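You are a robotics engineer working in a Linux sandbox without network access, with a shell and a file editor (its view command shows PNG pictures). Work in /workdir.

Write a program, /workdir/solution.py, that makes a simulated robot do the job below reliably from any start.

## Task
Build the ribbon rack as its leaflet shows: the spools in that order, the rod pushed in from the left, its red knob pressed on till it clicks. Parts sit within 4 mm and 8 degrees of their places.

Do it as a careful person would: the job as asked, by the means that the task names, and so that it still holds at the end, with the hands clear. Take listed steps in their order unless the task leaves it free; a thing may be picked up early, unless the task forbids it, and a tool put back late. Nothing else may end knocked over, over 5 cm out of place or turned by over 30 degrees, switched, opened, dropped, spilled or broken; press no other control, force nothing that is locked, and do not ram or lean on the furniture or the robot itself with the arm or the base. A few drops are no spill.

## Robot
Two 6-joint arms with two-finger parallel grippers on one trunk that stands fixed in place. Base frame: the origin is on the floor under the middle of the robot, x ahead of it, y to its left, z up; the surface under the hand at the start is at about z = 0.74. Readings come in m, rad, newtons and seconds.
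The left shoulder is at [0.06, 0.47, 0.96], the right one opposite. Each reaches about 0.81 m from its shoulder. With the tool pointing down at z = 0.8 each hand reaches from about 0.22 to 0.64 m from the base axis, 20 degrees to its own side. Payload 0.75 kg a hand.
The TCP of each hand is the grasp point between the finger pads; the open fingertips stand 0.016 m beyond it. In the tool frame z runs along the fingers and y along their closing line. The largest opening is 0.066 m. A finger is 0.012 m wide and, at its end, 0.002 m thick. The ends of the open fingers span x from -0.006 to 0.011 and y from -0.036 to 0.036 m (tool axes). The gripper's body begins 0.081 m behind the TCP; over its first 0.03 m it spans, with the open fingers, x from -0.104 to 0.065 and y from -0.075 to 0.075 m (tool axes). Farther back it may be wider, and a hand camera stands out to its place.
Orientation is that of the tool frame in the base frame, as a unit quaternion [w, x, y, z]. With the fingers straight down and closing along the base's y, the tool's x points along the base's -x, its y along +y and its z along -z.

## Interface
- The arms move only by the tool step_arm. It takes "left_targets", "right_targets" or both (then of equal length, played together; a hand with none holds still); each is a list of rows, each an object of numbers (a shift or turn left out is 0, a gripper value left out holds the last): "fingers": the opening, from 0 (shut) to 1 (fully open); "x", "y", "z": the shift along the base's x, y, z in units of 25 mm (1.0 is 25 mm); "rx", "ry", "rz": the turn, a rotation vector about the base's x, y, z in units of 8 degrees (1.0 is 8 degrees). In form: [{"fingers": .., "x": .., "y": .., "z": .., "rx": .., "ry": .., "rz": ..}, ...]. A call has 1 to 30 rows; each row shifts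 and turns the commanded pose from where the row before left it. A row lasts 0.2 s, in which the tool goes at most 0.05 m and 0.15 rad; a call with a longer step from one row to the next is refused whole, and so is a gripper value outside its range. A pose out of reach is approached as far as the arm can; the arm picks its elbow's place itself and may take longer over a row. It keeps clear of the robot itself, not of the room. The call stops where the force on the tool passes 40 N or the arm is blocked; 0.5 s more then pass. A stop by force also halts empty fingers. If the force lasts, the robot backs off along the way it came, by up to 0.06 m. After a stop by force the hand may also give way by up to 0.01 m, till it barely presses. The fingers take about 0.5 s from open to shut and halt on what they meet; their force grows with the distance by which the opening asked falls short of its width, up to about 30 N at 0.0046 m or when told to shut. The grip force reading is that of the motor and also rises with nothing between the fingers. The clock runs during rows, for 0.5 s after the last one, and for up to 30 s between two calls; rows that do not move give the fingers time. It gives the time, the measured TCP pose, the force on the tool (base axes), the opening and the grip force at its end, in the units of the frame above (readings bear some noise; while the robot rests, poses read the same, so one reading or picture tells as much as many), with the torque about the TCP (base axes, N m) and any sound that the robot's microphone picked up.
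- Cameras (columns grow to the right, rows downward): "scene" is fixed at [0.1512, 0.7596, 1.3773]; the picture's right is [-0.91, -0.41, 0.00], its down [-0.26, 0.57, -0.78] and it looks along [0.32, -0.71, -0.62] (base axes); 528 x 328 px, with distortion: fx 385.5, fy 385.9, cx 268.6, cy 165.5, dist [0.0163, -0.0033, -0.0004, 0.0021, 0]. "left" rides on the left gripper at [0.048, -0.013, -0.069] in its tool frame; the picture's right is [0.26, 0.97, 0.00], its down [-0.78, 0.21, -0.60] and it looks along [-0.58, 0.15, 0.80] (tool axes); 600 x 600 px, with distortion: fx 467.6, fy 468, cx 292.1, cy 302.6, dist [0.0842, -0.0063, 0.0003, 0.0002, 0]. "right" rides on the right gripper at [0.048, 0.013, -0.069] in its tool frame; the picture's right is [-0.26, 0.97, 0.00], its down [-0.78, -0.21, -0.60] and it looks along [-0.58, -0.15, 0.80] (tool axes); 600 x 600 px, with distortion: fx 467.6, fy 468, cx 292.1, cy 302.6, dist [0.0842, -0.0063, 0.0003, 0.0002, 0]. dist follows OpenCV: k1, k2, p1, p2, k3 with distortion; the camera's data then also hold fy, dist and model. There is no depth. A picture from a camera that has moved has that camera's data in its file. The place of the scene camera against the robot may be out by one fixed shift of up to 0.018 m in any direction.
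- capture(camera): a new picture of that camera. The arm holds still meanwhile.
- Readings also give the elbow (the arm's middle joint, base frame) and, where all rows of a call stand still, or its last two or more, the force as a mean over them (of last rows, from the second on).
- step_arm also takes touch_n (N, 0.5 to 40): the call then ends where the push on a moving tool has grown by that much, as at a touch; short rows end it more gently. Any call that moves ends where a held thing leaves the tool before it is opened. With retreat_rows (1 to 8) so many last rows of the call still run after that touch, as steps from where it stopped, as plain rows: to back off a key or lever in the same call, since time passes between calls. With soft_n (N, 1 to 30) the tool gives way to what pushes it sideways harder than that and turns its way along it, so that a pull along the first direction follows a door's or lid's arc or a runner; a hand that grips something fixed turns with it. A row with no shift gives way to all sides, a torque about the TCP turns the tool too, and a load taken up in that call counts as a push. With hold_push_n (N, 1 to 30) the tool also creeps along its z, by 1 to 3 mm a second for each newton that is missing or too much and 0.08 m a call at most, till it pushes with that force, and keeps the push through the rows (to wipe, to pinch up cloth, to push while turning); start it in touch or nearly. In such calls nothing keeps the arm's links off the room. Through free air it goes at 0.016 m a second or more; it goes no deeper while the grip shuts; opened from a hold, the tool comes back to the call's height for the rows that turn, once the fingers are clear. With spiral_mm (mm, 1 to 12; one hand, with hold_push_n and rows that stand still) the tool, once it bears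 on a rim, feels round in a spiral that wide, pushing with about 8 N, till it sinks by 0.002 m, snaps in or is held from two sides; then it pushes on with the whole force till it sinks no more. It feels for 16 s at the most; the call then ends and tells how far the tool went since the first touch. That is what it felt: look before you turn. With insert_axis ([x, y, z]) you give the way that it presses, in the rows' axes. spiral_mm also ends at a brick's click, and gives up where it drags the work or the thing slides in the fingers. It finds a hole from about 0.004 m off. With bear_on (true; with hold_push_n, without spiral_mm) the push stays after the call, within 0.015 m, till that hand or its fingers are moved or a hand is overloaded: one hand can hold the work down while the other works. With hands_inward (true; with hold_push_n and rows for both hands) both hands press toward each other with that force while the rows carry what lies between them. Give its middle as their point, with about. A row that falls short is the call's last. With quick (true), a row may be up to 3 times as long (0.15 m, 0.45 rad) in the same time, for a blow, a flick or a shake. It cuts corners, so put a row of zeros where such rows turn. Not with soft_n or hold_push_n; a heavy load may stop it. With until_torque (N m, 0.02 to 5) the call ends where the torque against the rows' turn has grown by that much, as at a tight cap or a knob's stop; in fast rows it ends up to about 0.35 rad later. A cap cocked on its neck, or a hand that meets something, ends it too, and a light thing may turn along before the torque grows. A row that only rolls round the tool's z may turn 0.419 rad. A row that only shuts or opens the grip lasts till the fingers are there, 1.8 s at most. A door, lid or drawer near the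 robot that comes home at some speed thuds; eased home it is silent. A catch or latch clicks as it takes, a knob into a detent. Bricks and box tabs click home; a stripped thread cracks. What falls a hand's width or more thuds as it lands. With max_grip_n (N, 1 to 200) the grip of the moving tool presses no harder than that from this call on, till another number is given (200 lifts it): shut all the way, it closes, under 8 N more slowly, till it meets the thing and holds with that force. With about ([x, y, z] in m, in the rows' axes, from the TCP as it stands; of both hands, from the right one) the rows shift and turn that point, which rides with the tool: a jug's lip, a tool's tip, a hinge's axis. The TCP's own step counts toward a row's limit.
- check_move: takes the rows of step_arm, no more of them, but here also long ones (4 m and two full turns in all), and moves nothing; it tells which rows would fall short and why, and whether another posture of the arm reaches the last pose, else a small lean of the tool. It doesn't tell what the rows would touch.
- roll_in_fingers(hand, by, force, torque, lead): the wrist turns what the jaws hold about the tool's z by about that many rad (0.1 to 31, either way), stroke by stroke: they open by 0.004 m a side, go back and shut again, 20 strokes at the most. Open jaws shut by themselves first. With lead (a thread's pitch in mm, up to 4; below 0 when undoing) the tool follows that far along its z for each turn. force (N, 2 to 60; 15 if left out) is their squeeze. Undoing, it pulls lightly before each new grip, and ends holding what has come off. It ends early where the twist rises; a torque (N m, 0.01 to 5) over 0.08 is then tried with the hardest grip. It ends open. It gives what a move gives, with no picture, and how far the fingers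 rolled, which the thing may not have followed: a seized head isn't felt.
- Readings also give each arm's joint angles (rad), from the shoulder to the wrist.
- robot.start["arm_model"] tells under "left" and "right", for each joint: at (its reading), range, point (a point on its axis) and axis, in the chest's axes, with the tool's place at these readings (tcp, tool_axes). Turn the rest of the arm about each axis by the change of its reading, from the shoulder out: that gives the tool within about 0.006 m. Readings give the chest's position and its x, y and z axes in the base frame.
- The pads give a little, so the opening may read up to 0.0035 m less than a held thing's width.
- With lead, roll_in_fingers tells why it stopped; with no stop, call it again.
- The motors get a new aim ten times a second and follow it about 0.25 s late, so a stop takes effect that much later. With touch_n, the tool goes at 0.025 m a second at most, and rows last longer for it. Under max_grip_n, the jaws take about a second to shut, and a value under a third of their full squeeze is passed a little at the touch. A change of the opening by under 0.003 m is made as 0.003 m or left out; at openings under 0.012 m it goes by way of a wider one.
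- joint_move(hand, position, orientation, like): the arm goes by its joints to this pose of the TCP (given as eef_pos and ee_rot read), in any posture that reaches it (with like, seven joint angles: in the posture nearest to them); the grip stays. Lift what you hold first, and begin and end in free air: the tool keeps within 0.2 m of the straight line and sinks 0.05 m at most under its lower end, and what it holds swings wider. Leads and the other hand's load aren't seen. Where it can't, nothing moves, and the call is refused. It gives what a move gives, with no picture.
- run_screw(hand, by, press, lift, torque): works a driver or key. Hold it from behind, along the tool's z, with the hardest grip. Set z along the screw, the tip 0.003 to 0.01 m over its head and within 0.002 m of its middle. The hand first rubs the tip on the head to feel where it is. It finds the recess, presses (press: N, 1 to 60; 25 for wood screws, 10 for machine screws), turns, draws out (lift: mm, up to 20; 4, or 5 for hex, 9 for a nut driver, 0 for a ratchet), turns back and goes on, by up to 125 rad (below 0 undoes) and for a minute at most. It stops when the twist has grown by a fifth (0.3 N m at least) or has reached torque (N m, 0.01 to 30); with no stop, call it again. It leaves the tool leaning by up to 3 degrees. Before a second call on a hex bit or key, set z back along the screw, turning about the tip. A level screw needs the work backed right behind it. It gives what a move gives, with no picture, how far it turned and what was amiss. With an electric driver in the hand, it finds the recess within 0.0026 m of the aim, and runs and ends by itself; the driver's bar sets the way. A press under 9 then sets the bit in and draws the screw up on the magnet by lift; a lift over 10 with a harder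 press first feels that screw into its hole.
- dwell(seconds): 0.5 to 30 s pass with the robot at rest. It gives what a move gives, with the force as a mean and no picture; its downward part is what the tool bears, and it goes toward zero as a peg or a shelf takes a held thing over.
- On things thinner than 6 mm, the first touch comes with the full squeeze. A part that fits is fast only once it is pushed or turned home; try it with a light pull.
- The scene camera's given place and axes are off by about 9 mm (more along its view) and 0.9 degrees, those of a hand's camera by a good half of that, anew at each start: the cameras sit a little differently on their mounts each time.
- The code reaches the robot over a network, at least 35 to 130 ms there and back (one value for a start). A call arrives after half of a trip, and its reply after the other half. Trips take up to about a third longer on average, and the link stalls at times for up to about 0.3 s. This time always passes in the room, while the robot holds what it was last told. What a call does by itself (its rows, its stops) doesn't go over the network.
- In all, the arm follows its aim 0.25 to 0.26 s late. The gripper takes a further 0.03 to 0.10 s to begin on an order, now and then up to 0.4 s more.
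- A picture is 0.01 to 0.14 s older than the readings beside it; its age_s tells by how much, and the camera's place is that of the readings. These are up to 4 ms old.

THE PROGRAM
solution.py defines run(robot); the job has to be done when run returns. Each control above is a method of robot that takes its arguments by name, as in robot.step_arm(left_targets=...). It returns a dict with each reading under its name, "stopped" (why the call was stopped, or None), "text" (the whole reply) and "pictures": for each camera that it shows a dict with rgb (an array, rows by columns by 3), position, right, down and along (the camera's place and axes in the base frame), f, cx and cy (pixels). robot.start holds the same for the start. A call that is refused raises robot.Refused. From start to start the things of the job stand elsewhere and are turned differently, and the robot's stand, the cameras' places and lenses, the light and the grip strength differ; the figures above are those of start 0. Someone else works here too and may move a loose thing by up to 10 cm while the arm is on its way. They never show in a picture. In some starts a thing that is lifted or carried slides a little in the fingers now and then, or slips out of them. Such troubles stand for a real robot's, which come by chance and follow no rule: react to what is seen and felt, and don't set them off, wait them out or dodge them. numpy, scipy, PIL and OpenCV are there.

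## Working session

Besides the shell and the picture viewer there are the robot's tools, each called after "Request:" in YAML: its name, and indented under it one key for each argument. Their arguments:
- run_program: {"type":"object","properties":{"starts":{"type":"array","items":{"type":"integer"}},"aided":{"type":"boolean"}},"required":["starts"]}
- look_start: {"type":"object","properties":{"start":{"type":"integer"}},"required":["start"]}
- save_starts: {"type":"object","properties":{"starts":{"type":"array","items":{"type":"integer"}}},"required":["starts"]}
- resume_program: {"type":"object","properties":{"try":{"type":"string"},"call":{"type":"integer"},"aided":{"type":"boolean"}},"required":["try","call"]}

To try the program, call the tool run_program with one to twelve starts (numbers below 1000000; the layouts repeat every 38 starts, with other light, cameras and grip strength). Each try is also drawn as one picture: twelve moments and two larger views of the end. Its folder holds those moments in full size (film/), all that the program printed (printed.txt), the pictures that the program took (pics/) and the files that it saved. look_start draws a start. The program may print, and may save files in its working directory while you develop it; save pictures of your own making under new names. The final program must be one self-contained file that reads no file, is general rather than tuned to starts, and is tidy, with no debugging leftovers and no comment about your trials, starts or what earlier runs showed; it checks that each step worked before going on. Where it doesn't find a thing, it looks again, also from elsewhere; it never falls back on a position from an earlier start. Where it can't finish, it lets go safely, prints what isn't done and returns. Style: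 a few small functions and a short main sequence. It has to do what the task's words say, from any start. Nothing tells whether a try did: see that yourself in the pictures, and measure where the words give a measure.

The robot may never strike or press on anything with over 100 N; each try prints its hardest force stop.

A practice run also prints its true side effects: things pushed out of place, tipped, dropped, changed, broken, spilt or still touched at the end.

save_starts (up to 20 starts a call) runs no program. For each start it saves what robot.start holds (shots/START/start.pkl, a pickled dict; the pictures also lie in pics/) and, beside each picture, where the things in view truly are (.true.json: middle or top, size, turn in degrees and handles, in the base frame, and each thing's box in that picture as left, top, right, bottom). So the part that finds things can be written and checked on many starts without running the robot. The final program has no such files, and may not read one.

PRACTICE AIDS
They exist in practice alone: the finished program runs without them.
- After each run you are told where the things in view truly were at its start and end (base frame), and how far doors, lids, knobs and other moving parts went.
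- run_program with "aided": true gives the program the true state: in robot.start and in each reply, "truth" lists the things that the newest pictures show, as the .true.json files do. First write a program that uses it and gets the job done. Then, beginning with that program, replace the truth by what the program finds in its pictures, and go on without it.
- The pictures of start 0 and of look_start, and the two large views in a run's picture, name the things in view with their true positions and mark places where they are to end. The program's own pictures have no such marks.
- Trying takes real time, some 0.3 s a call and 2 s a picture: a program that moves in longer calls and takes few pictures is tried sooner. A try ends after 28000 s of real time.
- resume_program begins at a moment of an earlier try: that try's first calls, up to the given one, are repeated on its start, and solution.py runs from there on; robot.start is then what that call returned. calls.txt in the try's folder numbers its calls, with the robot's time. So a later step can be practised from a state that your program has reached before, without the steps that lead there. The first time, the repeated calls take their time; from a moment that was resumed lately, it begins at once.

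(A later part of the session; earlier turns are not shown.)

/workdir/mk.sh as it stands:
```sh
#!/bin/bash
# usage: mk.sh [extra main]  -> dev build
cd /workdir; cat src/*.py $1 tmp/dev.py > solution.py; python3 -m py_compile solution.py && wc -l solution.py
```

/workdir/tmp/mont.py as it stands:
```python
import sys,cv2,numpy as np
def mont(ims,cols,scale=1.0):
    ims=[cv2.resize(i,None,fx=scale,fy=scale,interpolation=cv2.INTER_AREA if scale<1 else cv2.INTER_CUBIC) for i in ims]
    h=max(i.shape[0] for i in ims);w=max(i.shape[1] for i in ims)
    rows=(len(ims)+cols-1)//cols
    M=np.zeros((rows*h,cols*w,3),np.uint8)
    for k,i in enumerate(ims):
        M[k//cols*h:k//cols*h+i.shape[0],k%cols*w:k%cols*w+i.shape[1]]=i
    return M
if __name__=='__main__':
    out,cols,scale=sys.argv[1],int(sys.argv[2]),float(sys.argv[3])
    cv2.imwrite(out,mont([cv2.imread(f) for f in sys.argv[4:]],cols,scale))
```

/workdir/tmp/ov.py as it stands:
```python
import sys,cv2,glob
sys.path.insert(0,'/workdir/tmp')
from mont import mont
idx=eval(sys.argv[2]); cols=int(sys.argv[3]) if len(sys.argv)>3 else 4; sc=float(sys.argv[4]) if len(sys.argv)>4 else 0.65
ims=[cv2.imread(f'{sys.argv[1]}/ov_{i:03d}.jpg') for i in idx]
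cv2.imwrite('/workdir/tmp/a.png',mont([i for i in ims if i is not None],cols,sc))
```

```bash
cd /workdir; grep -E "^   (out|push|entry|on |lies|==)|^rod|^Trou|^no" runs/032_start2016/log.txt | cut -c1-220; grep -E "ov[0-9]+ #[0-9]+ . rod" runs/032_start2016/log.txt | sed -n 17,32p | cut -c1-170
```

```text
   == verify #0 t=0 
   lies left end plate [ 1.  -0.5 -0.7  0.1  0.1  0.6]
   lies right end plate [ 0.5 -1.  -0.7 -0.2  0.6 -0.2]
   lies measuring bar [ 0.8 -0.9 -1.  -0.6  2.3 -0.4]
   lies pink spool [-0.5 -0.1  1.1 -0.4  0.  -0.1]
   lies yellow spool [-0.5  0.2  0.8 -0.6 -0.  -0.3]
   lies teal spool [-0.4 -0.5  0.5 -0.6  0.  -0.6]
   lies purple spool [-0.3 -0.   0.7 -1.2 -0.  -0.5]
   == locate #1 t=0 rod
   == grasp #4 t=702 left rod w 0.022 tcp [278. 441. 764.] yaw -86 tilt 23 lean -0
   == thread #22 t=723 left rod tcp [453. 190. 804.] yaw -91 tilt 25 lean 0
   entry [ -0.4 -12.7   2.1  -0.2   0.2  -0.2]
   out 180 [  2.  181.2   0.5] at [439.9  90.4 762.4] yaw 89.5 ERR [-3.1 -4.6  0.4] (yaw -90.0 tilt 0)
   out 154 [  0.8 153.2   1.5] at [440.3  90.6 762.4] yaw 89.4
   out 118 [  0.3 119.3  -1.5] at [440.4  90.5 762.4] yaw 89.4 ERR [-2.6 -4.5  0.4] (yaw -90.0 tilt 0)
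   out 82 [ 1.8 82.5 -0.6] at [440.5  90.9 762.4] yaw 89.5 ERR [-2.5 -4.1  0.4] (yaw -90.0 tilt 0)
   out 46 [ 1.5 47.5 -0.1] at [440.3  90.2 762.4] yaw 89.5 ERR [-2.7 -4.8  0.4] (yaw -90.0 tilt 0)
   push 9 11.7 at [440.1  91.3 762.4] yaw 89.6 ERR [-2.9 -3.7  0.4] (yaw -90.0 tilt 0) at [452.2 105.8 791.2] yaw 89.6 ERR [-2.8 -3.2  0.2] (yaw 0.0 tilt 90)
   push -2 -0.2 at [440.3  91.2 762.4] yaw 89.6 ERR [-2.7 -3.8  0.4] (yaw -90.0 tilt 0) at [452.2  93.5 791.3] yaw 89.6 ERR [-2.8 -3.5  0.3] (yaw 1.0 tilt 90)
   == verify #74 t=793 
   lies left end plate [ 0.2 -0.8 -0.4  0.2  0.1  0.4]
   lies right end plate [ 0.6 -0.4 -0.2 -0.7  0.3  0.4]
   lies measuring bar [ 0.3 -1.1  0.1  0.1 -1.2 -0.1]
   lies pink spool [ 0.  -0.4  1.5 -2.1  0.  -0.6]
   lies yellow spool [-0.3 -0.3  1.4 -3.1  0.  -0.9]
   lies teal spool [-0.3 -0.7  1.2 -2.9  0.  -1.1]
   lies purple spool [-0.1  0.   0.6 -1.5  0.  -0.4]
   lies rod [ 0.  -0.3 -0.1  0.  -0.   0. ]
   == locate #75 t=793 knob
   == grasp #80 t=810 left knob w 0.022 tcp [299. 192. 763.] yaw -61 tilt 5 lean 0
   == set_down #99 t=831 left knob tcp [280. 107. 762.] yaw -90 tilt 5 lean 0
   == grasp #109 t=852 right knob w 0.022 tcp [281. 109. 764.] yaw 90 tilt 25 lean 0
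   == press #129 t=875 right knob tcp [451. -11. 805.] yaw 89 tilt 25 lean -0
   == grasp #134 t=888 left rod w 0.022 tcp [453. 191. 804.] yaw -91 tilt 25 lean 0
   on [ 0.4 -3.   0.1]
   == verify #180 t=936 
   lies left end plate [ 0.1 -0.3  0.2 -0.2 -0.1  0.3]
   lies right end plate [ 0.2 -0.4 -0.3 -0.9  0.2 -0.2]
   lies measuring bar [-0.  -1.3 -0.5  0.2 -1.2 -0.2]
   lies pink spool [ 0.  -0.9  1.7 -2.8  0.  -0.7]
   lies yellow spool [-0.2 -0.7  1.4 -3.4  0.  -0.9]
   lies teal spool [-0.1 -0.9  1.3 -3.4  0.  -0.7]
   lies purple spool [ 0.1  0.2  0.6 -0.9 -0.  -0.4]
   lies rod [ 0.1 -0.1  0.1 -0.  -0.  -0. ]
   lies knob [ 0.1 -0.3 -0.1  2.3 -0.   0.3]
   ov17 #57 l rod              ok m 0.69 d 0.89 sh 0.49 su 2 step [-0.1  0.3 -0.1  0.1  0.  -0.3] at [454.4 176.3 791.4] yaw 89.2 ERR [-1.6 -4.7 -0.6] (yaw -126.0 tilt 89
   ov18 #59 r rod              ok m 1.00 d 0.97 sh 0.31 su 0 step [ 0.1 -0.1  0.1 -0.6 -0.   0. ] at [453.1 140.1 792.7] yaw 89.5 ERR [-2.9 -4.9  0.7] (yaw -61.0 tilt 89)
   ov19 #60 l rod              ok m 0.73 d 0.93 sh 0.36 su 0 step [ 0.   0.4 -0.2  0.  -0.   0. ] at [454.2 140.7 792.1] yaw 89.5 ERR [-1.8 -4.3  0.1] (yaw -60.0 tilt 89)
   ov21 #67 r rod              ok m 0.83 d 0.82 sh 0.21 su 0 step [ 0.1 -0.6 -0.3  0.   0.  -0. ] at [452.2 105.8 791.2] yaw 89.6 ERR [-2.8 -3.2  0.2] (yaw 0.0 tilt 90)
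   ov23 #70 r rod              ok m 0.95 d 0.94 sh 0.18 su 0 step [ 0.1 -0.7 -0.1  0.   0.  -0. ] at [452.2  93.5 791.3] yaw 89.6 ERR [-2.8 -3.5  0.3] (yaw 1.0 tilt 90)
   ov24 #75 l rod              ok m 0.96 d 0.88 sh 0.31 su 0 step [-0.   0.4 -0.  -0.   0.  -0. ] at [452.1  93.5 791.3] yaw 89.4 ERR [-2.9 -4.5  0.3] (yaw 0.0 tilt 90)
   ov25 #78 l rod              NO m 0.69 d 0.65 sh 0.07 su 0 step [ 0.  -0.1  0.   0.  -0.  -0. ] at [451.9  93.8 791.3] yaw 89.3 ERR [-3.1 -4.2  0.3] (yaw 0.0 tilt 90)
   ov33 #132 l rod              NO m 0.11 d 0.92 sh 0.18 su 0 step [ 0.  0.  0. -0. -0.  0.] at [451.6  93.3 791.2] yaw 89.4 ERR [-3.4 -4.7  0.2] (yaw 0.0 tilt 90)
   ov35 #136 l rod              ok m 0.88 d 0.82 sh 0.28 su 0 step [-0.   0.1  0.  -0.   0.  -0. ] at [452.7  94.4 791.3] yaw 89.4 ERR [-2.3 -3.6  0.3] (yaw 0.0 tilt 90)
   ov35 #136 l rod              ok m 0.88 d 0.82 sh 0.28 su 0 step [-0.   0.   0.  -0.   0.  -0.1] at [452.6  94.4 791.3] yaw 89.4 ERR [-2.4 -3.6  0.3] (yaw 0.0 tilt 90)
   ov36 #138 l rod              ok m 0.86 d 0.93 sh 0.31 su 0 step [ 0.   0.2  0.3  0.  -0.   0. ] at [452.5  94.8 791.6] yaw 89.3 ERR [-2.5 -3.2  0.6] (yaw 0.0 tilt 90)
   ov36 #138 l rod              ok m 0.88 d 0.94 sh 0.31 su 0 step [ 0.   0.1  0.1  0.  -0.   0. ] at [452.5  94.9 791.7] yaw 89.3 ERR [-2.5 -3.1  0.7] (yaw 0.0 tilt 90)
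   ov38 #181 l rod              ok m 0.96 d 0.89 sh 0.29 su 0 step [ 0.2 -0.1  0.2 -0.   0.  -0. ] at [452.6  94.2 791.6] yaw 89.3 ERR [-2.4 -3.8  0.6] (yaw 0.0 tilt 90)
```

```bash
cd /workdir; ./mk.sh
```

```text
1822 solution.py
```

Request:
run_program:
  starts: [2052,2054,2067,2090,2092,2105,2060,2069,2073,2081,2055,2062]
  aided: true

```text
start 2052: the program ran to its end; ended at 1145 s after 809 calls; force stops 0; side effects: none; picture: runs/033_start2052/film.png
truly, at the start (base frame, m): end plate middle [0.315, -0.157, 0.779], turned -60.0 degrees; end plate middle [0.339, -0.198, 0.779], turned -60.0 degrees; measuring bar middle [0.37, 0.05, 0.749], turned 111.0 degrees; ribbon spool middle [0.448, -0.168, 0.771], turned 177.0 degrees; ribbon spool middle [0.452, -0.096, 0.771], turned 177.0 degrees; ribbon spool middle [0.446, -0.204, 0.771], turned 177.0 degrees; ribbon spool middle [0.45, -0.132, 0.771], turned 177.0 degrees; ribbon rod middle [0.302, 0.311, 0.748], turned 82.0 degrees; rod knob middle [0.452, 0.24, 0.751], turned 175.0 degrees; slotted holder middle [0.343, -0.168, 0.75], turned -60.0 degrees; card reel holder middle [0.449, -0.15, 0.751], turned -93.0 degrees; ribbon rack base middle [0.493, 0.095, 0.762], turned -90.0 degrees
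truly, at the end (base frame, m): end plate middle [0.488, 0.008, 0.779], turned -90.0 degrees; end plate middle [0.487, 0.178, 0.779], turned -90.0 degrees; measuring bar middle [0.454, 0.093, 0.776], turned 90.0 degrees; ribbon spool middle [0.506, 0.146, 0.791], turned -180.0 degrees; ribbon spool middle [0.506, 0.11, 0.791], turned 0.0 degrees; ribbon spool middle [0.506, 0.074, 0.791], turned 0.0 degrees; ribbon spool middle [0.506, 0.039, 0.791], turned 0.0 degrees; ribbon rod middle [0.506, 0.096, 0.791], turned 0.0 degrees; slotted holder middle [0.342, -0.169, 0.75], turned -61.0 degrees; card reel holder middle [0.445, -0.156, 0.751], turned -94.0 degrees; ribbon rack base middle [0.494, 0.093, 0.762], turned -90.0 degrees; spool pin middle [0.385, 0.49, 0.781], turned 0.0 degrees; spool pin middle [0.385, 0.53, 0.781], turned 0.0 degrees; pin holder middle [0.385, 0.53, 0.751], turned -90.0 degrees; spool pin middle [0.385, 0.57, 0.781], turned 0.0 degrees
on rim measuring bar [ 2.6 -0.7  4.5]
Trouble: the knob is not where it was expected
!! 794 step_arm None ['heard: snap']
The rack is built.
calls 810 clock 1145.1 real 1723 cpu 167

start 2054: the program ran to its end; ended at 1070 s after 725 calls; force stops 0; side effects: none; picture: runs/033_start2054/film.png
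truly, at the start (base frame, m): end plate middle [0.289, -0.129, 0.779], turned -77.0 degrees; end plate middle [0.299, -0.175, 0.779], turned -77.0 degrees; measuring bar middle [0.285, 0.011, 0.749], turned 122.0 degrees; ribbon spool middle [0.488, -0.135, 0.771], turned 179.0 degrees; ribbon spool middle [0.488, -0.063, 0.771], turned 179.0 degrees; ribbon spool middle [0.487, -0.171, 0.771], turned 179.0 degrees; ribbon spool middle [0.488, -0.099, 0.771], turned 179.0 degrees; ribbon rod middle [0.285, 0.347, 0.748], turned 96.0 degrees; rod knob middle [0.3, 0.196, 0.751], turned -169.0 degrees; ribbon rack base middle [0.443, 0.095, 0.762], turned -90.0 degrees; slotted holder middle [0.312, -0.148, 0.75], turned -77.0 degrees; ribbon rack leaflet middle [0.671, 0.235, 0.873], turned -104.0 degrees; spool pin middle [0.335, 0.49, 0.781], turned 0.0 degrees; cone holder middle [0.445, 0.485, 0.76], turned 0.0 degrees; card reel holder middle [0.488, -0.117, 0.751], turned -91.0 degrees; spool pin middle [0.335, 0.53, 0.781], turned 0.0 degrees
truly, at the end (base frame, m): end plate middle [0.438, 0.009, 0.779], turned -89.0 degrees; end plate middle [0.434, 0.179, 0.779], turned -89.0 degrees; measuring bar middle [0.402, 0.093, 0.776], turned 91.0 degrees; ribbon spool middle [0.453, 0.148, 0.791], turned -179.0 degrees; ribbon spool middle [0.454, 0.113, 0.791], turned 1.0 degrees; ribbon spool middle [0.454, 0.076, 0.791], turned 1.0 degrees; ribbon spool middle [0.455, 0.041, 0.791], turned 1.0 degrees; ribbon rod middle [0.454, 0.097, 0.791], turned -179.0 degrees; slotted holder middle [0.312, -0.15, 0.75], turned -78.0 degrees; ribbon rack base middle [0.442, 0.094, 0.762], turned -89.0 degrees; card reel holder middle [0.487, -0.123, 0.751], turned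 -91.0 degrees; spool pin middle [0.335, 0.49, 0.781], turned 0.0 degrees; cone holder middle [0.445, 0.485, 0.76], turned 0.0 degrees; spool pin middle [0.335, 0.53, 0.781], turned 0.0 degrees; ribbon rack leaflet middle [0.671, 0.235, 0.873], turned -104.0 degrees; pin holder middle [0.335, 0.53, 0.751], turned -90.0 degrees
!! 710 step_arm None ['heard: snap']
The rack is built.
calls 726 clock 1069.9 real 1608 cpu 152

start 2067: the program ran to its end; ended at 1087 s after 703 calls; force stops 0; side effects: none; picture: runs/033_start2067/film.png
truly, at the start (base frame, m): end plate middle [0.323, -0.099, 0.779], turned -71.0 degrees; end plate middle [0.339, -0.145, 0.779], turned -71.0 degrees; measuring bar middle [0.29, 0.07, 0.749], turned -114.0 degrees; ribbon spool middle [0.489, -0.078, 0.771], turned 173.0 degrees; ribbon spool middle [0.498, -0.007, 0.771], turned 173.0 degrees; ribbon spool middle [0.485, -0.114, 0.771], turned 173.0 degrees; ribbon spool middle [0.493, -0.042, 0.771], turned 173.0 degrees; ribbon rod middle [0.276, 0.348, 0.748], turned 89.0 degrees; rod knob middle [0.441, 0.301, 0.751], turned 173.0 degrees; slotted holder middle [0.349, -0.116, 0.75], turned -71.0 degrees; card reel holder middle [0.491, -0.06, 0.751], turned -97.0 degrees; ribbon rack base middle [0.443, 0.145, 0.762], turned -90.0 degrees; ribbon rack leaflet middle [0.667, 0.048, 0.873], turned -93.0 degrees; spool pin middle [0.335, 0.54, 0.781], turned 0.0 degrees; cone holder middle [0.445, 0.535, 0.76], turned 0.0 degrees; spool pin middle [0.335, 0.58, 0.781], turned 0.0 degrees
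truly, at the end (base frame, m): end plate middle [0.439, 0.058, 0.779], turned -89.0 degrees; end plate middle [0.437, 0.228, 0.779], turned -89.0 degrees; measuring bar middle [0.405, 0.142, 0.776], turned -89.0 degrees; ribbon spool middle [0.456, 0.197, 0.791], turned -177.0 degrees; ribbon spool middle [0.457, 0.161, 0.791], turned -178.0 degrees; ribbon spool middle [0.457, 0.124, 0.791], turned 1.0 degrees; ribbon spool middle [0.458, 0.088, 0.791], turned -179.0 degrees; ribbon rod middle [0.457, 0.147, 0.791], turned -179.0 degrees; slotted holder middle [0.347, -0.12, 0.75], turned -71.0 degrees; ribbon rack base middle [0.445, 0.143, 0.762], turned -89.0 degrees; card reel holder middle [0.49, -0.066, 0.751], turned -97.0 degrees; spool pin middle [0.335, 0.54, 0.781], turned 0.0 degrees; ribbon rack leaflet middle [0.667, 0.048, 0.873], turned -93.0 degrees; cone holder middle [0.445, 0.535, 0.76], turned 0.0 degrees; spool pin middle [0.335, 0.58, 0.781], turned 0.0 degrees
!! 688 step_arm None ['heard: snap']
The rack is built.
calls 704 clock 1086.9 real 1636 cpu 167

start 2090: the program ran to its end; ended at 1061 s after 771 calls; force stops 0; side effects: none; picture: runs/033_start2090/film.png
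truly, at the start (base frame, m): end plate middle [0.315, -0.157, 0.779], turned -60.0 degrees; end plate middle [0.339, -0.198, 0.779], turned -60.0 degrees; measuring bar middle [0.37, 0.05, 0.749], turned 111.0 degrees; ribbon spool middle [0.448, -0.168, 0.771], turned 177.0 degrees; ribbon spool middle [0.452, -0.096, 0.771], turned 177.0 degrees; ribbon spool middle [0.446, -0.204, 0.771], turned 177.0 degrees; ribbon spool middle [0.45, -0.132, 0.771], turned 177.0 degrees; ribbon rod middle [0.302, 0.311, 0.748], turned 82.0 degrees; rod knob middle [0.452, 0.24, 0.751], turned 175.0 degrees; slotted holder middle [0.343, -0.168, 0.75], turned -60.0 degrees; card reel holder middle [0.449, -0.15, 0.751], turned -93.0 degrees; ribbon rack base middle [0.493, 0.095, 0.762], turned -90.0 degrees
truly, at the end (base frame, m): end plate middle [0.488, 0.009, 0.779], turned -90.0 degrees; end plate middle [0.488, 0.178, 0.779], turned -90.0 degrees; measuring bar middle [0.455, 0.093, 0.776], turned 90.0 degrees; ribbon spool middle [0.507, 0.147, 0.791], turned 0.0 degrees; ribbon spool middle [0.507, 0.111, 0.791], turned 0.0 degrees; ribbon spool middle [0.507, 0.075, 0.791], turned 0.0 degrees; ribbon spool middle [0.507, 0.039, 0.791], turned 0.0 degrees; ribbon rod middle [0.507, 0.097, 0.791], turned 0.0 degrees; rod knob middle [0.507, -0.008, 0.791], turned 179.0 degrees; slotted holder middle [0.341, -0.171, 0.75], turned -61.0 degrees; card reel holder middle [0.446, -0.155, 0.751], turned -93.0 degrees; ribbon rack base middle [0.495, 0.094, 0.762], turned -90.0 degrees; cone holder middle [0.495, 0.485, 0.76], turned 0.0 degrees; pin holder middle [0.385, 0.53, 0.751], turned -90.0 degrees
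!! 756 step_arm None ['heard: snap']
The rack is built.
calls 772 clock 1061.3 real 1590 cpu 149

start 2092: the program ran to its end; ended at 1023 s after 704 calls; force stops 0; side effects: none; picture: runs/033_start2092/film.png
truly, at the start (base frame, m): end plate middle [0.289, -0.129, 0.779], turned -77.0 degrees; end plate middle [0.299, -0.175, 0.779], turned -77.0 degrees; measuring bar middle [0.285, 0.011, 0.749], turned 122.0 degrees; ribbon spool middle [0.488, -0.135, 0.771], turned 179.0 degrees; ribbon spool middle [0.488, -0.063, 0.771], turned 179.0 degrees; ribbon spool middle [0.487, -0.171, 0.771], turned 179.0 degrees; ribbon spool middle [0.488, -0.099, 0.771], turned 179.0 degrees; ribbon rod middle [0.285, 0.347, 0.748], turned 96.0 degrees; rod knob middle [0.3, 0.196, 0.751], turned -169.0 degrees; ribbon rack base middle [0.443, 0.095, 0.762], turned -90.0 degrees; slotted holder middle [0.312, -0.148, 0.75], turned -77.0 degrees; ribbon rack leaflet middle [0.671, 0.235, 0.873], turned -104.0 degrees; card reel holder middle [0.488, -0.117, 0.751], turned -91.0 degrees; spool pin middle [0.335, 0.49, 0.781], turned 0.0 degrees; cone holder middle [0.445, 0.485, 0.76], turned 0.0 degrees; pin holder middle [0.335, 0.53, 0.751], turned -90.0 degrees
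truly, at the end (base frame, m): end plate middle [0.437, 0.18, 0.779], turned -90.0 degrees; end plate middle [0.437, 0.01, 0.779], turned -90.0 degrees; measuring bar middle [0.404, 0.094, 0.776], turned 90.0 degrees; ribbon spool middle [0.456, 0.148, 0.791], turned 0.0 degrees; ribbon spool middle [0.455, 0.113, 0.791], turned 0.0 degrees; ribbon spool middle [0.456, 0.076, 0.791], turned 0.0 degrees; ribbon spool middle [0.456, 0.041, 0.791], turned 0.0 degrees; ribbon rod middle [0.456, 0.099, 0.791], turned 0.0 degrees; slotted holder middle [0.312, -0.148, 0.75], turned -77.0 degrees; ribbon rack base middle [0.444, 0.095, 0.762], turned -90.0 degrees; card reel holder middle [0.486, -0.125, 0.751], turned -91.0 degrees; spool pin middle [0.335, 0.49, 0.781], turned 0.0 degrees; cone holder middle [0.445, 0.485, 0.76], turned 0.0 degrees; ribbon rack leaflet middle [0.671, 0.235, 0.873], turned -104.0 degrees; pin holder middle [0.335, 0.53, 0.751], turned -90.0 degrees
!! 689 step_arm None ['heard: snap']
The rack is built.
calls 705 clock 1022.8 real 1578 cpu 163

start 2105: the program ran to its end; ended at 1016 s after 693 calls; force stops 0; side effects: none; picture: runs/033_start2105/film.png
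truly, at the start (base frame, m): end plate middle [0.323, -0.099, 0.779], turned -71.0 degrees; end plate middle [0.339, -0.145, 0.779], turned -71.0 degrees; measuring bar middle [0.29, 0.07, 0.749], turned -114.0 degrees; ribbon spool middle [0.489, -0.078, 0.771], turned 173.0 degrees; ribbon spool middle [0.498, -0.007, 0.771], turned 173.0 degrees; ribbon spool middle [0.485, -0.114, 0.771], turned 173.0 degrees; ribbon spool middle [0.493, -0.042, 0.771], turned 173.0 degrees; ribbon rod middle [0.276, 0.348, 0.748], turned 89.0 degrees; rod knob middle [0.441, 0.301, 0.751], turned 173.0 degrees; slotted holder middle [0.349, -0.116, 0.75], turned -71.0 degrees; ribbon rack base middle [0.443, 0.145, 0.762], turned -90.0 degrees; card reel holder middle [0.491, -0.06, 0.751], turned -97.0 degrees; ribbon rack leaflet middle [0.667, 0.048, 0.873], turned -93.0 degrees; spool pin middle [0.335, 0.54, 0.781], turned 0.0 degrees; cone holder middle [0.445, 0.535, 0.76], turned 0.0 degrees; pin holder middle [0.335, 0.58, 0.751], turned -90.0 degrees
truly, at the end (base frame, m): end plate middle [0.438, 0.059, 0.779], turned -90.0 degrees; end plate middle [0.437, 0.229, 0.779], turned -90.0 degrees; measuring bar middle [0.404, 0.144, 0.776], turned -90.0 degrees; ribbon spool middle [0.456, 0.198, 0.791], turned 0.0 degrees; ribbon spool middle [0.456, 0.162, 0.791], turned -180.0 degrees; ribbon spool middle [0.456, 0.125, 0.791], turned 0.0 degrees; ribbon spool middle [0.456, 0.089, 0.791], turned -180.0 degrees; ribbon rod middle [0.456, 0.148, 0.791], turned 0.0 degrees; slotted holder middle [0.349, -0.118, 0.75], turned -71.0 degrees; ribbon rack base middle [0.444, 0.144, 0.762], turned -90.0 degrees; card reel holder middle [0.49, -0.065, 0.751], turned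 -96.0 degrees; spool pin middle [0.335, 0.54, 0.781], turned 0.0 degrees; ribbon rack leaflet middle [0.667, 0.048, 0.873], turned -93.0 degrees; cone holder middle [0.445, 0.535, 0.76], turned 0.0 degrees; pin holder middle [0.335, 0.58, 0.751], turned -90.0 degrees
!! 678 step_arm None ['heard: snap']
The rack is built.
calls 694 clock 1016.3 real 1535 cpu 154

start 2060: the program ran to its end; ended at 855 s after 596 calls; force stops 0; side effects: none; picture: runs/033_start2060/film.png
truly, at the start (base frame, m): end plate middle [0.296, -0.297, 0.779], turned -83.0 degrees; end plate middle [0.302, -0.345, 0.779], turned -83.0 degrees; measuring bar middle [0.267, -0.145, 0.749], turned -68.0 degrees; ribbon spool middle [0.457, -0.272, 0.771], turned -172.0 degrees; ribbon spool middle [0.447, -0.2, 0.771], turned -172.0 degrees; ribbon spool middle [0.463, -0.307, 0.771], turned -172.0 degrees; ribbon spool middle [0.452, -0.236, 0.771], turned -172.0 degrees; ribbon rod middle [0.222, 0.138, 0.748], turned 102.0 degrees; rod knob middle [0.412, 0.145, 0.751], turned 125.0 degrees; ribbon rack base middle [0.393, -0.055, 0.762], turned -90.0 degrees; slotted holder middle [0.317, -0.319, 0.75], turned -83.0 degrees; card reel holder middle [0.455, -0.254, 0.751], turned -82.0 degrees; ribbon rack leaflet middle [0.679, -0.031, 0.873], turned -86.0 degrees; spool pin middle [0.285, 0.34, 0.781], turned 0.0 degrees; cone holder middle [0.395, 0.335, 0.76], turned 0.0 degrees; spool pin middle [0.285, 0.38, 0.781], turned 0.0 degrees
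truly, at the end (base frame, m): end plate middle [0.388, 0.031, 0.779], turned -90.0 degrees; end plate middle [0.387, -0.138, 0.779], turned -90.0 degrees; measuring bar middle [0.354, -0.053, 0.776], turned -90.0 degrees; ribbon spool middle [0.406, 0.001, 0.791], turned 0.0 degrees; ribbon spool middle [0.406, -0.035, 0.791], turned 0.0 degrees; ribbon spool middle [0.405, -0.072, 0.791], turned 0.0 degrees; ribbon spool middle [0.405, -0.107, 0.791], turned 0.0 degrees; ribbon rod middle [0.406, -0.051, 0.791], turned 180.0 degrees; rod knob middle [0.405, -0.156, 0.791], turned 179.0 degrees; spool pin middle [0.285, 0.34, 0.781], turned 0.0 degrees; slotted holder middle [0.316, -0.321, 0.75], turned -83.0 degrees; spool pin middle [0.285, 0.38, 0.781], turned 0.0 degrees; cone holder middle [0.395, 0.335, 0.76], turned 0.0 degrees; card reel holder middle [0.453, -0.258, 0.751], turned -82.0 degrees; ribbon rack base middle [0.394, -0.054, 0.762], turned -90.0 degrees; pin holder middle [0.285, 0.38, 0.751], turned -90.0 degrees
!! 581 step_arm None ['heard: snap']
The rack is built.
calls 597 clock 855.0 real 1415 cpu 146

start 2069: the program ran to its end; ended at 935 s after 647 calls; force stops 0; side effects: none; picture: runs/033_start2069/film.png
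truly, at the start (base frame, m): end plate middle [0.327, -0.21, 0.779], turned -75.0 degrees; end plate middle [0.339, -0.256, 0.779], turned -75.0 degrees; measuring bar middle [0.366, -0.059, 0.749], turned -110.0 degrees; ribbon spool middle [0.579, -0.271, 0.771], turned -173.0 degrees; ribbon spool middle [0.57, -0.2, 0.771], turned -173.0 degrees; ribbon spool middle [0.583, -0.307, 0.771], turned -173.0 degrees; ribbon spool middle [0.575, -0.236, 0.771], turned -173.0 degrees; ribbon rod middle [0.306, 0.164, 0.748], turned 98.0 degrees; rod knob middle [0.459, 0.166, 0.751], turned 119.0 degrees; slotted holder middle [0.351, -0.228, 0.75], turned -75.0 degrees; ribbon rack base middle [0.493, -0.005, 0.762], turned -90.0 degrees; card reel holder middle [0.577, -0.253, 0.751], turned -83.0 degrees; spool pin middle [0.385, 0.39, 0.781], turned 0.0 degrees; cone holder middle [0.495, 0.385, 0.76], turned 0.0 degrees; pin holder middle [0.385, 0.43, 0.751], turned -90.0 degrees
truly, at the end (base frame, m): end plate middle [0.486, -0.09, 0.779], turned -90.0 degrees; end plate middle [0.487, 0.08, 0.779], turned -90.0 degrees; measuring bar middle [0.453, -0.005, 0.776], turned -90.0 degrees; ribbon spool middle [0.506, 0.048, 0.791], turned 0.0 degrees; ribbon spool middle [0.506, 0.013, 0.791], turned 0.0 degrees; ribbon spool middle [0.505, -0.022, 0.791], turned 0.0 degrees; ribbon spool middle [0.505, -0.059, 0.791], turned 0.0 degrees; ribbon rod middle [0.505, -0.002, 0.791], turned 0.0 degrees; rod knob middle [0.505, -0.107, 0.791], turned 0.0 degrees; slotted holder middle [0.349, -0.229, 0.75], turned -75.0 degrees; spool pin middle [0.385, 0.39, 0.781], turned 0.0 degrees; pin holder middle [0.385, 0.43, 0.751], turned -90.0 degrees; cone holder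 middle [0.495, 0.385, 0.76], turned 0.0 degrees; ribbon rack base middle [0.493, -0.005, 0.762], turned -90.0 degrees; card reel holder middle [0.575, -0.255, 0.751], turned -84.0 degrees; cone holder middle [0.49, 0.465, 0.76], turned 0.0 degrees
!! 632 step_arm None ['heard: snap']
The rack is built.
calls 648 clock 934.7 real 1475 cpu 156

start 2073: the program ran to its end; ended at 997 s after 674 calls; force stops 0; side effects: none; picture: runs/033_start2073/film.png
truly, at the start (base frame, m): end plate middle [0.308, -0.193, 0.779], turned -104.0 degrees; end plate middle [0.296, -0.239, 0.779], turned -104.0 degrees; measuring bar middle [0.27, 0.006, 0.749], turned 59.0 degrees; ribbon spool middle [0.449, -0.21, 0.771], turned 164.0 degrees; ribbon spool middle [0.469, -0.141, 0.771], turned 164.0 degrees; ribbon spool middle [0.44, -0.245, 0.771], turned 164.0 degrees; ribbon spool middle [0.459, -0.175, 0.771], turned 164.0 degrees; ribbon rod middle [0.3, 0.222, 0.748], turned 94.0 degrees; rod knob middle [0.372, 0.188, 0.751], turned 146.0 degrees; slotted holder middle [0.32, -0.22, 0.75], turned -104.0 degrees; ribbon rack base middle [0.443, 0.045, 0.762], turned -90.0 degrees; card reel holder middle [0.454, -0.193, 0.751], turned -106.0 degrees
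truly, at the end (base frame, m): end plate middle [0.438, 0.13, 0.779], turned -90.0 degrees; end plate middle [0.437, -0.04, 0.779], turned -90.0 degrees; measuring bar middle [0.404, 0.045, 0.776], turned 90.0 degrees; ribbon spool middle [0.456, 0.099, 0.791], turned 0.0 degrees; ribbon spool middle [0.457, 0.063, 0.791], turned 0.0 degrees; ribbon spool middle [0.456, 0.027, 0.791], turned 0.0 degrees; ribbon spool middle [0.456, -0.008, 0.791], turned 0.0 degrees; ribbon rod middle [0.456, 0.048, 0.791], turned 180.0 degrees; rod knob middle [0.456, -0.057, 0.791], turned 0.0 degrees; slotted holder middle [0.319, -0.225, 0.75], turned -104.0 degrees; card reel holder middle [0.451, -0.201, 0.751], turned -106.0 degrees; ribbon rack base middle [0.444, 0.045, 0.762], turned -90.0 degrees; cone holder middle [0.445, 0.435, 0.76], turned 0.0 degrees; cone holder middle [0.44, 0.515, 0.76], turned 0.0 degrees; cone holder middle [0.52, 0.485, 0.76], turned 0.0 degrees; ribbon rack leaflet middle [0.695, -0.054, 0.873], turned -83.0 degrees
!! 659 step_arm None ['heard: snap']
The rack is built.
calls 675 clock 997.2 real 1563 cpu 159

start 2081: the program ran to its end; ended at 1000 s after 701 calls; force stops 0; side effects: none; picture: runs/033_start2081/film.png
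truly, at the start (base frame, m): end plate middle [0.291, -0.181, 0.779], turned -76.0 degrees; end plate middle [0.303, -0.228, 0.779], turned -76.0 degrees; measuring bar middle [0.285, -0.028, 0.749], turned -127.0 degrees; ribbon spool middle [0.531, -0.213, 0.771], turned -163.0 degrees; ribbon spool middle [0.51, -0.145, 0.771], turned -163.0 degrees; ribbon spool middle [0.542, -0.248, 0.771], turned -163.0 degrees; ribbon spool middle [0.521, -0.179, 0.771], turned -163.0 degrees; ribbon rod middle [0.274, 0.271, 0.748], turned 99.0 degrees; rod knob middle [0.359, 0.233, 0.751], turned 140.0 degrees; slotted holder middle [0.315, -0.2, 0.75], turned -76.0 degrees; ribbon rack base middle [0.443, 0.045, 0.762], turned -90.0 degrees; card reel holder middle [0.526, -0.196, 0.751], turned -73.0 degrees; spool pin middle [0.335, 0.44, 0.781], turned 0.0 degrees; cone holder middle [0.445, 0.435, 0.76], turned 0.0 degrees; spool pin middle [0.335, 0.48, 0.781], turned 0.0 degrees; pin holder middle [0.335, 0.48, 0.751], turned -90.0 degrees
truly, at the end (base frame, m): end plate middle [0.437, -0.04, 0.779], turned -90.0 degrees; end plate middle [0.438, 0.13, 0.779], turned -90.0 degrees; measuring bar middle [0.404, 0.045, 0.776], turned -90.0 degrees; ribbon spool middle [0.456, 0.098, 0.791], turned 0.0 degrees; ribbon spool middle [0.456, 0.062, 0.791], turned 0.0 degrees; ribbon spool middle [0.456, 0.027, 0.791], turned 0.0 degrees; ribbon spool middle [0.456, -0.009, 0.791], turned 0.0 degrees; ribbon rod middle [0.456, 0.048, 0.791], turned 0.0 degrees; slotted holder middle [0.313, -0.205, 0.75], turned -76.0 degrees; ribbon rack base middle [0.444, 0.045, 0.762], turned -90.0 degrees; spool pin middle [0.335, 0.44, 0.781], turned 0.0 degrees; card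 reel holder middle [0.523, -0.197, 0.751], turned -72.0 degrees; spool pin middle [0.335, 0.48, 0.781], turned 0.0 degrees; cone holder middle [0.445, 0.435, 0.76], turned 0.0 degrees; pin holder middle [0.335, 0.48, 0.751], turned -90.0 degrees; cone holder middle [0.52, 0.485, 0.76], turned 0.0 degrees
!! 686 step_arm None ['heard: snap']
The rack is built.
calls 702 clock 1000.4 real 1548 cpu 163

start 2055: the program ran to its end; ended at 933 s after 650 calls; force stops 0; side effects: none; picture: runs/033_start2055/film.png
truly, at the start (base frame, m): end plate middle [0.421, -0.157, 0.779], turned -118.0 degrees; end plate middle [0.398, -0.2, 0.779], turned -118.0 degrees; measuring bar middle [0.289, -0.074, 0.749], turned -91.0 degrees; ribbon spool middle [0.547, -0.248, 0.771], turned 178.0 degrees; ribbon spool middle [0.55, -0.176, 0.771], turned 178.0 degrees; ribbon spool middle [0.546, -0.284, 0.771], turned 178.0 degrees; ribbon spool middle [0.549, -0.212, 0.771], turned 178.0 degrees; ribbon rod middle [0.333, 0.172, 0.748], turned 86.0 degrees; rod knob middle [0.397, 0.179, 0.751], turned -178.0 degrees; slotted holder middle [0.426, -0.187, 0.75], turned -118.0 degrees; ribbon rack base middle [0.493, -0.005, 0.762], turned -90.0 degrees; card reel holder middle [0.548, -0.23, 0.751], turned -92.0 degrees; spool pin middle [0.385, 0.39, 0.781], turned 0.0 degrees; ribbon rack leaflet middle [0.732, 0.03, 0.873], turned -82.0 degrees; spool pin middle [0.385, 0.43, 0.781], turned 0.0 degrees; cone holder middle [0.495, 0.385, 0.76], turned 0.0 degrees
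truly, at the end (base frame, m): end plate middle [0.489, -0.091, 0.779], turned -90.0 degrees; end plate middle [0.489, 0.079, 0.779], turned -90.0 degrees; measuring bar middle [0.456, -0.006, 0.776], turned -90.0 degrees; ribbon spool middle [0.507, 0.048, 0.791], turned 0.0 degrees; ribbon spool middle [0.508, 0.012, 0.791], turned 0.0 degrees; ribbon spool middle [0.507, -0.024, 0.791], turned 0.0 degrees; ribbon spool middle [0.508, -0.061, 0.791], turned 0.0 degrees; ribbon rod middle [0.507, -0.003, 0.791], turned 0.0 degrees; rod knob middle [0.508, -0.108, 0.791], turned 178.0 degrees; slotted holder middle [0.424, -0.189, 0.75], turned -118.0 degrees; spool pin middle [0.385, 0.39, 0.781], turned 0.0 degrees; spool pin middle [0.385, 0.43, 0.781], turned 0.0 degrees; card reel holder middle [0.545, -0.236, 0.751], turned -93.0 degrees; pin holder middle [0.385, 0.43, 0.751], turned -90.0 degrees; spool pin middle [0.385, 0.47, 0.781], turned 0.0 degrees; cone holder middle [0.495, 0.385, 0.76], turned 0.0 degrees
!! 635 step_arm None ['heard: snap']
The rack is built.
calls 651 clock 932.6 real 1473 cpu 159

start 2062: the program ran to its end; ended at 1072 s after 737 calls; force stops 0; side effects: none; picture: runs/033_start2062/film.png
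truly, at the start (base frame, m): end plate middle [0.339, -0.234, 0.779], turned -112.0 degrees; end plate middle [0.321, -0.279, 0.779], turned -112.0 degrees; measuring bar middle [0.399, -0.029, 0.749], turned -84.0 degrees; ribbon spool middle [0.501, -0.252, 0.771], turned 150.0 degrees; ribbon spool middle [0.537, -0.19, 0.771], turned 150.0 degrees; ribbon spool middle [0.483, -0.283, 0.771], turned 150.0 degrees; ribbon spool middle [0.519, -0.221, 0.771], turned 150.0 degrees; ribbon rod middle [0.307, 0.153, 0.748], turned 107.0 degrees; rod knob middle [0.427, 0.137, 0.751], turned 138.0 degrees; slotted holder middle [0.347, -0.263, 0.75], turned -112.0 degrees; card reel holder middle [0.51, -0.236, 0.751], turned -120.0 degrees; ribbon rack base middle [0.493, -0.005, 0.762], turned -90.0 degrees; spool pin middle [0.385, 0.39, 0.781], turned 0.0 degrees
truly, at the end (base frame, m): end plate middle [0.489, 0.079, 0.779], turned -91.0 degrees; end plate middle [0.487, -0.09, 0.779], turned -91.0 degrees; measuring bar middle [0.454, -0.005, 0.776], turned -91.0 degrees; ribbon spool middle [0.507, 0.048, 0.791], turned -1.0 degrees; ribbon spool middle [0.507, 0.013, 0.791], turned -1.0 degrees; ribbon spool middle [0.506, -0.023, 0.791], turned -1.0 degrees; ribbon spool middle [0.506, -0.059, 0.791], turned -1.0 degrees; ribbon rod middle [0.506, -0.003, 0.791], turned -1.0 degrees; rod knob middle [0.505, -0.108, 0.791], turned 0.0 degrees; slotted holder middle [0.346, -0.266, 0.75], turned -112.0 degrees; spool pin middle [0.385, 0.39, 0.781], turned 0.0 degrees; card reel holder middle [0.505, -0.244, 0.751], turned -121.0 degrees; spool pin middle [0.385, 0.43, 0.781], turned 0.0 degrees; pin holder middle [0.385, 0.43, 0.751], turned -90.0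 degrees; spool pin middle [0.385, 0.47, 0.781], turned 0.0 degrees; cone holder middle [0.495, 0.385, 0.76], turned 0.0 degrees
on rim measuring bar [1.9 2.  7.8]
rod caught 180 [  0.6 187.1  -0.5]
rod caught 180 [  0.1 187.6  -0.6]
rod caught 180 [ -0.5 186.8   1.5]
Trouble: the rod catches on its way
rod caught free 46 51.2
!! 722 step_arm None ['heard: snap']
The rack is built.
calls 738 clock 1072.4 real 1648 cpu 167
```

```bash
cd /workdir; grep -n -E "== thread" runs/033_start2062/log.txt; awk '/== thread/{c++} c==1' runs/033_start2062/log.txt | grep -E "feed|entry|out|rod  |left end|jolt" | head -60 | cut -c1-200; grep -h -E "^   push" runs/033*/log.txt | awk '{printf "%s:%s ", $2, $3}'
```

```text
719:   == thread #493 t=696 left rod tcp [506.  86. 804.] yaw -90 tilt 15 lean -0
855:   == thread #564 t=818 left rod tcp [506.  87. 805.] yaw -90 tilt 15 lean -0
   ov96 #496 r left end plate   ok m 1.00 d 0.86 sh 0.59 su 1 step [-0.2  0.3  0.1  0.  -0.1  0.4] at [487.2  75.1 779.2] yaw 89.4 ERR [ 1.2 -4.9  0.2] (yaw -90.0 tilt 0)
   ov96 #496 r rod              ok m 0.95 d 0.92 sh 0.89 su 1 step [ 0.6 -0.5 -0.6  0.2  0.  -0.6] at [505.5 216.8 898.5] yaw 89.0 ERR [ 1.5 -6.2  0.5] (yaw 146.0 tilt 90)
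   ov97 #497 l rod              ok m 0.66 d 0.86 sh 0.91 su 2 step [-0.2 -1.3  0.5 -0.1  0.  -0. ] at [506.6 217.5 899.3] yaw 88.9 ERR [ 2.6 -5.5  1.3] (yaw 144.0 tilt 90)
   ov98 #499 r left end plate   ok m 1.00 d 0.86 sh 0.62 su 0 step [-0.1  0.2 -0.   0.2  0.1  0.3] at [487.3  75.7 779.2] yaw 89.6 ERR [ 1.3 -4.3  0.2] (yaw -90.0 tilt 0)
   ov98 #499 r rod              ok m 0.98 d 0.96 sh 0.88 su 1 step [-0.7  0.9 -0.7  0.1  0.1  0. ] at [510.2 217.2 803.2] yaw 89.6 ERR [ 2.2 -5.8  1.2] (yaw -23.0 tilt 90)
   ov99 #500 l left end plate   NO m 0.52 d 0.72 sh 0.26 su 0 step [-0.2 -0.   0.2 -0.  -0.2 -0. ] at [487.4  75.3 779.2] yaw 89.7 ERR [ 1.4 -4.7  0.2] (yaw -90.0 tilt 0)
   ov99 #500 l rod              ok m 0.70 d 0.90 sh 0.90 su 0 step [ 0.  -0.4  0.2 -0.1  0.  -0.1] at [509.9 218.3 801.8] yaw 89.6 ERR [ 1.9 -4.7 -0.2] (yaw -23.0 tilt 90)
   ov100 #502 r left end plate   ok m 1.00 d 0.83 sh 0.61 su 0 step [-0.   0.1 -0.   0.1  0.1  0.1] at [487.6  75.5 779.2] yaw 89.8 ERR [ 1.6 -4.5  0.2] (yaw -90.0 tilt 0)
   ov100 #502 r rod              ok m 1.00 d 0.97 sh 0.89 su 0 step [-0.   0.3  0.4 -0.1  0.   0. ] at [505.1 205.6 789. ] yaw 89.6 ERR [ 2.1 -5.4 -0. ] (yaw 139.0 tilt 90)
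   ov101 #503 l left end plate   ok m 0.78 d 0.87 sh 0.32 su 0 step [-0.3 -0.1  0.1 -0.1 -0.2 -0. ] at [487.3  75.4 779.2] yaw 89.8 ERR [ 1.3 -4.6  0.2] (yaw -90.0 tilt 0)
   ov101 #503 l rod              ok m 0.73 d 0.93 sh 0.90 su 0 step [-0.  -0.2 -0.1 -0.   0.   0. ] at [505.4 206.9 788.8] yaw 89.6 ERR [ 2.4 -4.1 -0.2] (yaw 136.0 tilt 90)
   feed [-1.4 25.7 -3.1]
   feed [ 0.7 22.9 -1.2]
   feed [ 1.8 20.9  0.4]
   feed [ 1.4 18.9  1.5]
   feed [ 0.6 16.8  1.7]
   feed [ 0.7 14.9  1.7]
   feed [-0.2 11.8  0.8]
   feed [-1.2  9.2 -1.9]
   feed [-0.7  7.4 -0.5]
   feed [ 0.8  5.3 -0.1]
   feed [-0.8  1.2  0.2]
   entry [ -0.8 -12.1   0.3   0.1   0.1   0. ]
   ov102 #516 r left end plate   ok m 0.92 d 0.65 sh 0.58 su 13 step [ 0.7 -1.6 -0.2  0.6  0.1  0. ] at [487.9  73.8 779.1] yaw 89.8 ERR [ 0.9 -5.2  0.1] (yaw -90.0 tilt 3)
   ov102 #516 r rod              ok m 0.99 d 0.97 sh 0.78 su 0 step [ 0.1 -0.1  0.2 -0.6 -0.   0. ] at [507.4 178.8 791.1] yaw 89.7 ERR [ 2.4 -5.2  0.1] (yaw -18.0 tilt 90)
   ov103 #517 l left end plate   ok m 0.98 d 0.96 sh 0.31 su 1 step [-0.1 -0.2  0.6  0.  -0.3 -0.1] at [487.5  74.  779.4] yaw 89.8 ERR [ 0.5 -5.   0.4] (yaw -90.0 tilt 3)
   ov103 #517 l rod              ok m 0.83 d 0.97 sh 0.87 su 1 step [-0.  -0.1 -0.1 -0.  -0.  -0.2] at [507.3 179.9 790.9] yaw 89.5 ERR [ 2.3 -4.1 -0.1] (yaw -21.0 tilt 90)
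   out 180 [  0.6 187.1  -0.5] at [493.4 -10.1 762.1] yaw 89.6
   ov104 #520 r left end plate   ok m 1.00 d 0.82 sh 0.61 su 5 step [ 0.2 -0.8 -0.2  0.9  0.3 -0. ] at [487.9  73.8 779.3] yaw 89.8 ERR [ 0.9 -5.2  0.3] (yaw -90.0 tilt 3)
   ov104 #520 r rod              ok m 0.99 d 0.97 sh 0.79 su 0 step [ 0.1 -0.1  0.3 -0.1 -0.   0. ] at [507.3 179.4 791.1] yaw 89.9 ERR [ 2.3 -5.6  0.1] (yaw -9.0 tilt 90)
   ov105 #521 l left end plate   ok m 0.90 d 0.91 sh 0.31 su 0 step [ 0.  -0.2  0.2 -0.  -0.2 -0.1] at [487.8  73.8 779.4] yaw 89.8 ERR [ 0.8 -5.2  0.4] (yaw -90.0 tilt 3)
   ov105 #521 l rod              ok m 0.85 d 0.98 sh 0.87 su 0 step [-0.   0.1 -0.2 -0.1 -0.  -0.1] at [507.4 180.4 790.7] yaw 89.8 ERR [ 2.4 -4.6 -0.3] (yaw -11.0 tilt 90)
   out 180 [  0.1 187.6  -0.6] at [493.7 -10.1 762.1] yaw 89.6
   ov106 #524 r left end plate   ok m 1.00 d 0.87 sh 0.62 su 1 step [ 0.1 -0.2 -0.1  0.5  0.2  0.2] at [487.9  73.8 779.4] yaw 90.0 ERR [ 0.9 -5.2  0.4] (yaw -90.0 tilt 3)
   ov106 #524 r rod              ok m 0.99 d 0.98 sh 0.79 su 0 step [ 0.  -0.1 -0.  -0.3 -0.   0. ] at [506.6 178.8 793. ] yaw 89.7 ERR [ 2.6 -5.2  0. ] (yaw 6.0 tilt 90)
   ov107 #525 l left end plate   ok m 0.78 d 0.84 sh 0.31 su 0 step [ 0.1 -0.1  0.  -0.  -0.1 -0.1] at [488.   73.8 779.4] yaw 89.9 ERR [ 1.  -5.2  0.4] (yaw -90.0 tilt 3)
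   ov107 #525 l rod              ok m 0.81 d 0.95 sh 0.87 su 0 step [-0. -0. -0.  0. -0. -0.] at [506.8 179.9 792.8] yaw 89.6 ERR [ 1.8 -4.1 -0.2] (yaw 28.0 tilt 90)
   out 180 [ -0.5 186.8   1.5] at [493.9  -9.9 762.1] yaw 89.6
   jolt base
   ov108 #531 l rod              ok m 0.72 d 0.85 sh 0.91 su 1 step [ 0.  -0.2 -0.2 -0.4 -0.   0.2] at [390.1 -93.3 783.8] yaw 120.4 ERR [-2.9 -3.3 -1.2] (yaw 110.0 tilt 91)
   ov109 #538 l rod              ok m 0.77 d 0.82 sh 1.00 su 0 step [-0.1  0.1 -0.2  0.  -0.   0.5] at [388.5 -92.6 747.6] yaw 120.5 ERR [-1.5 -3.6 -0.4] (yaw 122.0 tilt 92)
   ov111 #543 r rod              ok m 0.95 d 0.94 sh 1.00 su 0 step [ 0. -0. -0.  0.  0. -0.] at [389.4 -93.4 747.6] yaw 120.4 ERR [-0.6 -4.4 -0.4] (yaw 122.0 tilt 92)
   ov112 #546 l rod              ok m 0.83 d 0.84 sh 1.00 su 0 step [-0.1  0.5 -0.2 -0.1 -0.   0.4] at [389.6 -92.6 747.6] yaw 120.8 ERR [-0.4 -3.6 -0.4] (yaw 122.0 tilt 92)
   ov113 #548 l rod              ok m 0.74 d 0.80 sh 1.00 su 0 step [ 0.5  0.2 -0.2 -0.  -0.  -0. ] at [389.7 -92.2 747.6] yaw 120.8 ERR [-0.3 -3.2 -0.4] (yaw 122.0 tilt 92)
   feed [-5.6  7.9 31.6]
   feed [-5.2  5.5 29.5]
   feed [-2.7  3.2 29.1]
   feed [-1.8  3.5 27.7]
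   feed [-3.1  3.9 25.7]
   feed [-1.7  5.1 23.4]
   feed [-2.   7.8 18.6]
   feed [-1.8  4.8 17.5]
   feed [-1.7  3.6 15.6]
   feed [-1.4  3.6 12.8]
   feed [-1.2  2.4  9.2]
   feed [-0.7  1.3  6.8]
   feed [-0.7  0.7  3.9]
   feed [-0.5 -0.2  1.5]
46:48.5 9:9.6 -2:-0.0 9:11.6 -2:-0.0 9:13.0 -2:-0.8 9:12.1 -2:-0.3 46:51.2 46:50.1 9:10.0 -2:0.7 46:46.4 9:10.5 -2:-0.6 46:47.3 9:10.1 -2:-0.5 9:10.4 -2:-0.5 46:47.8 9:9.0 -2:-0.8 9:12.0 -2:-0.3 9:10.7 -2:-0.4 9:11.8 -2:-0.8 
```

```bash
cd /workdir/tmp; python3 ov.py ../runs/033_start2062 "[100,101,102,103]" 2 1.0
```

```text
(no output)
```

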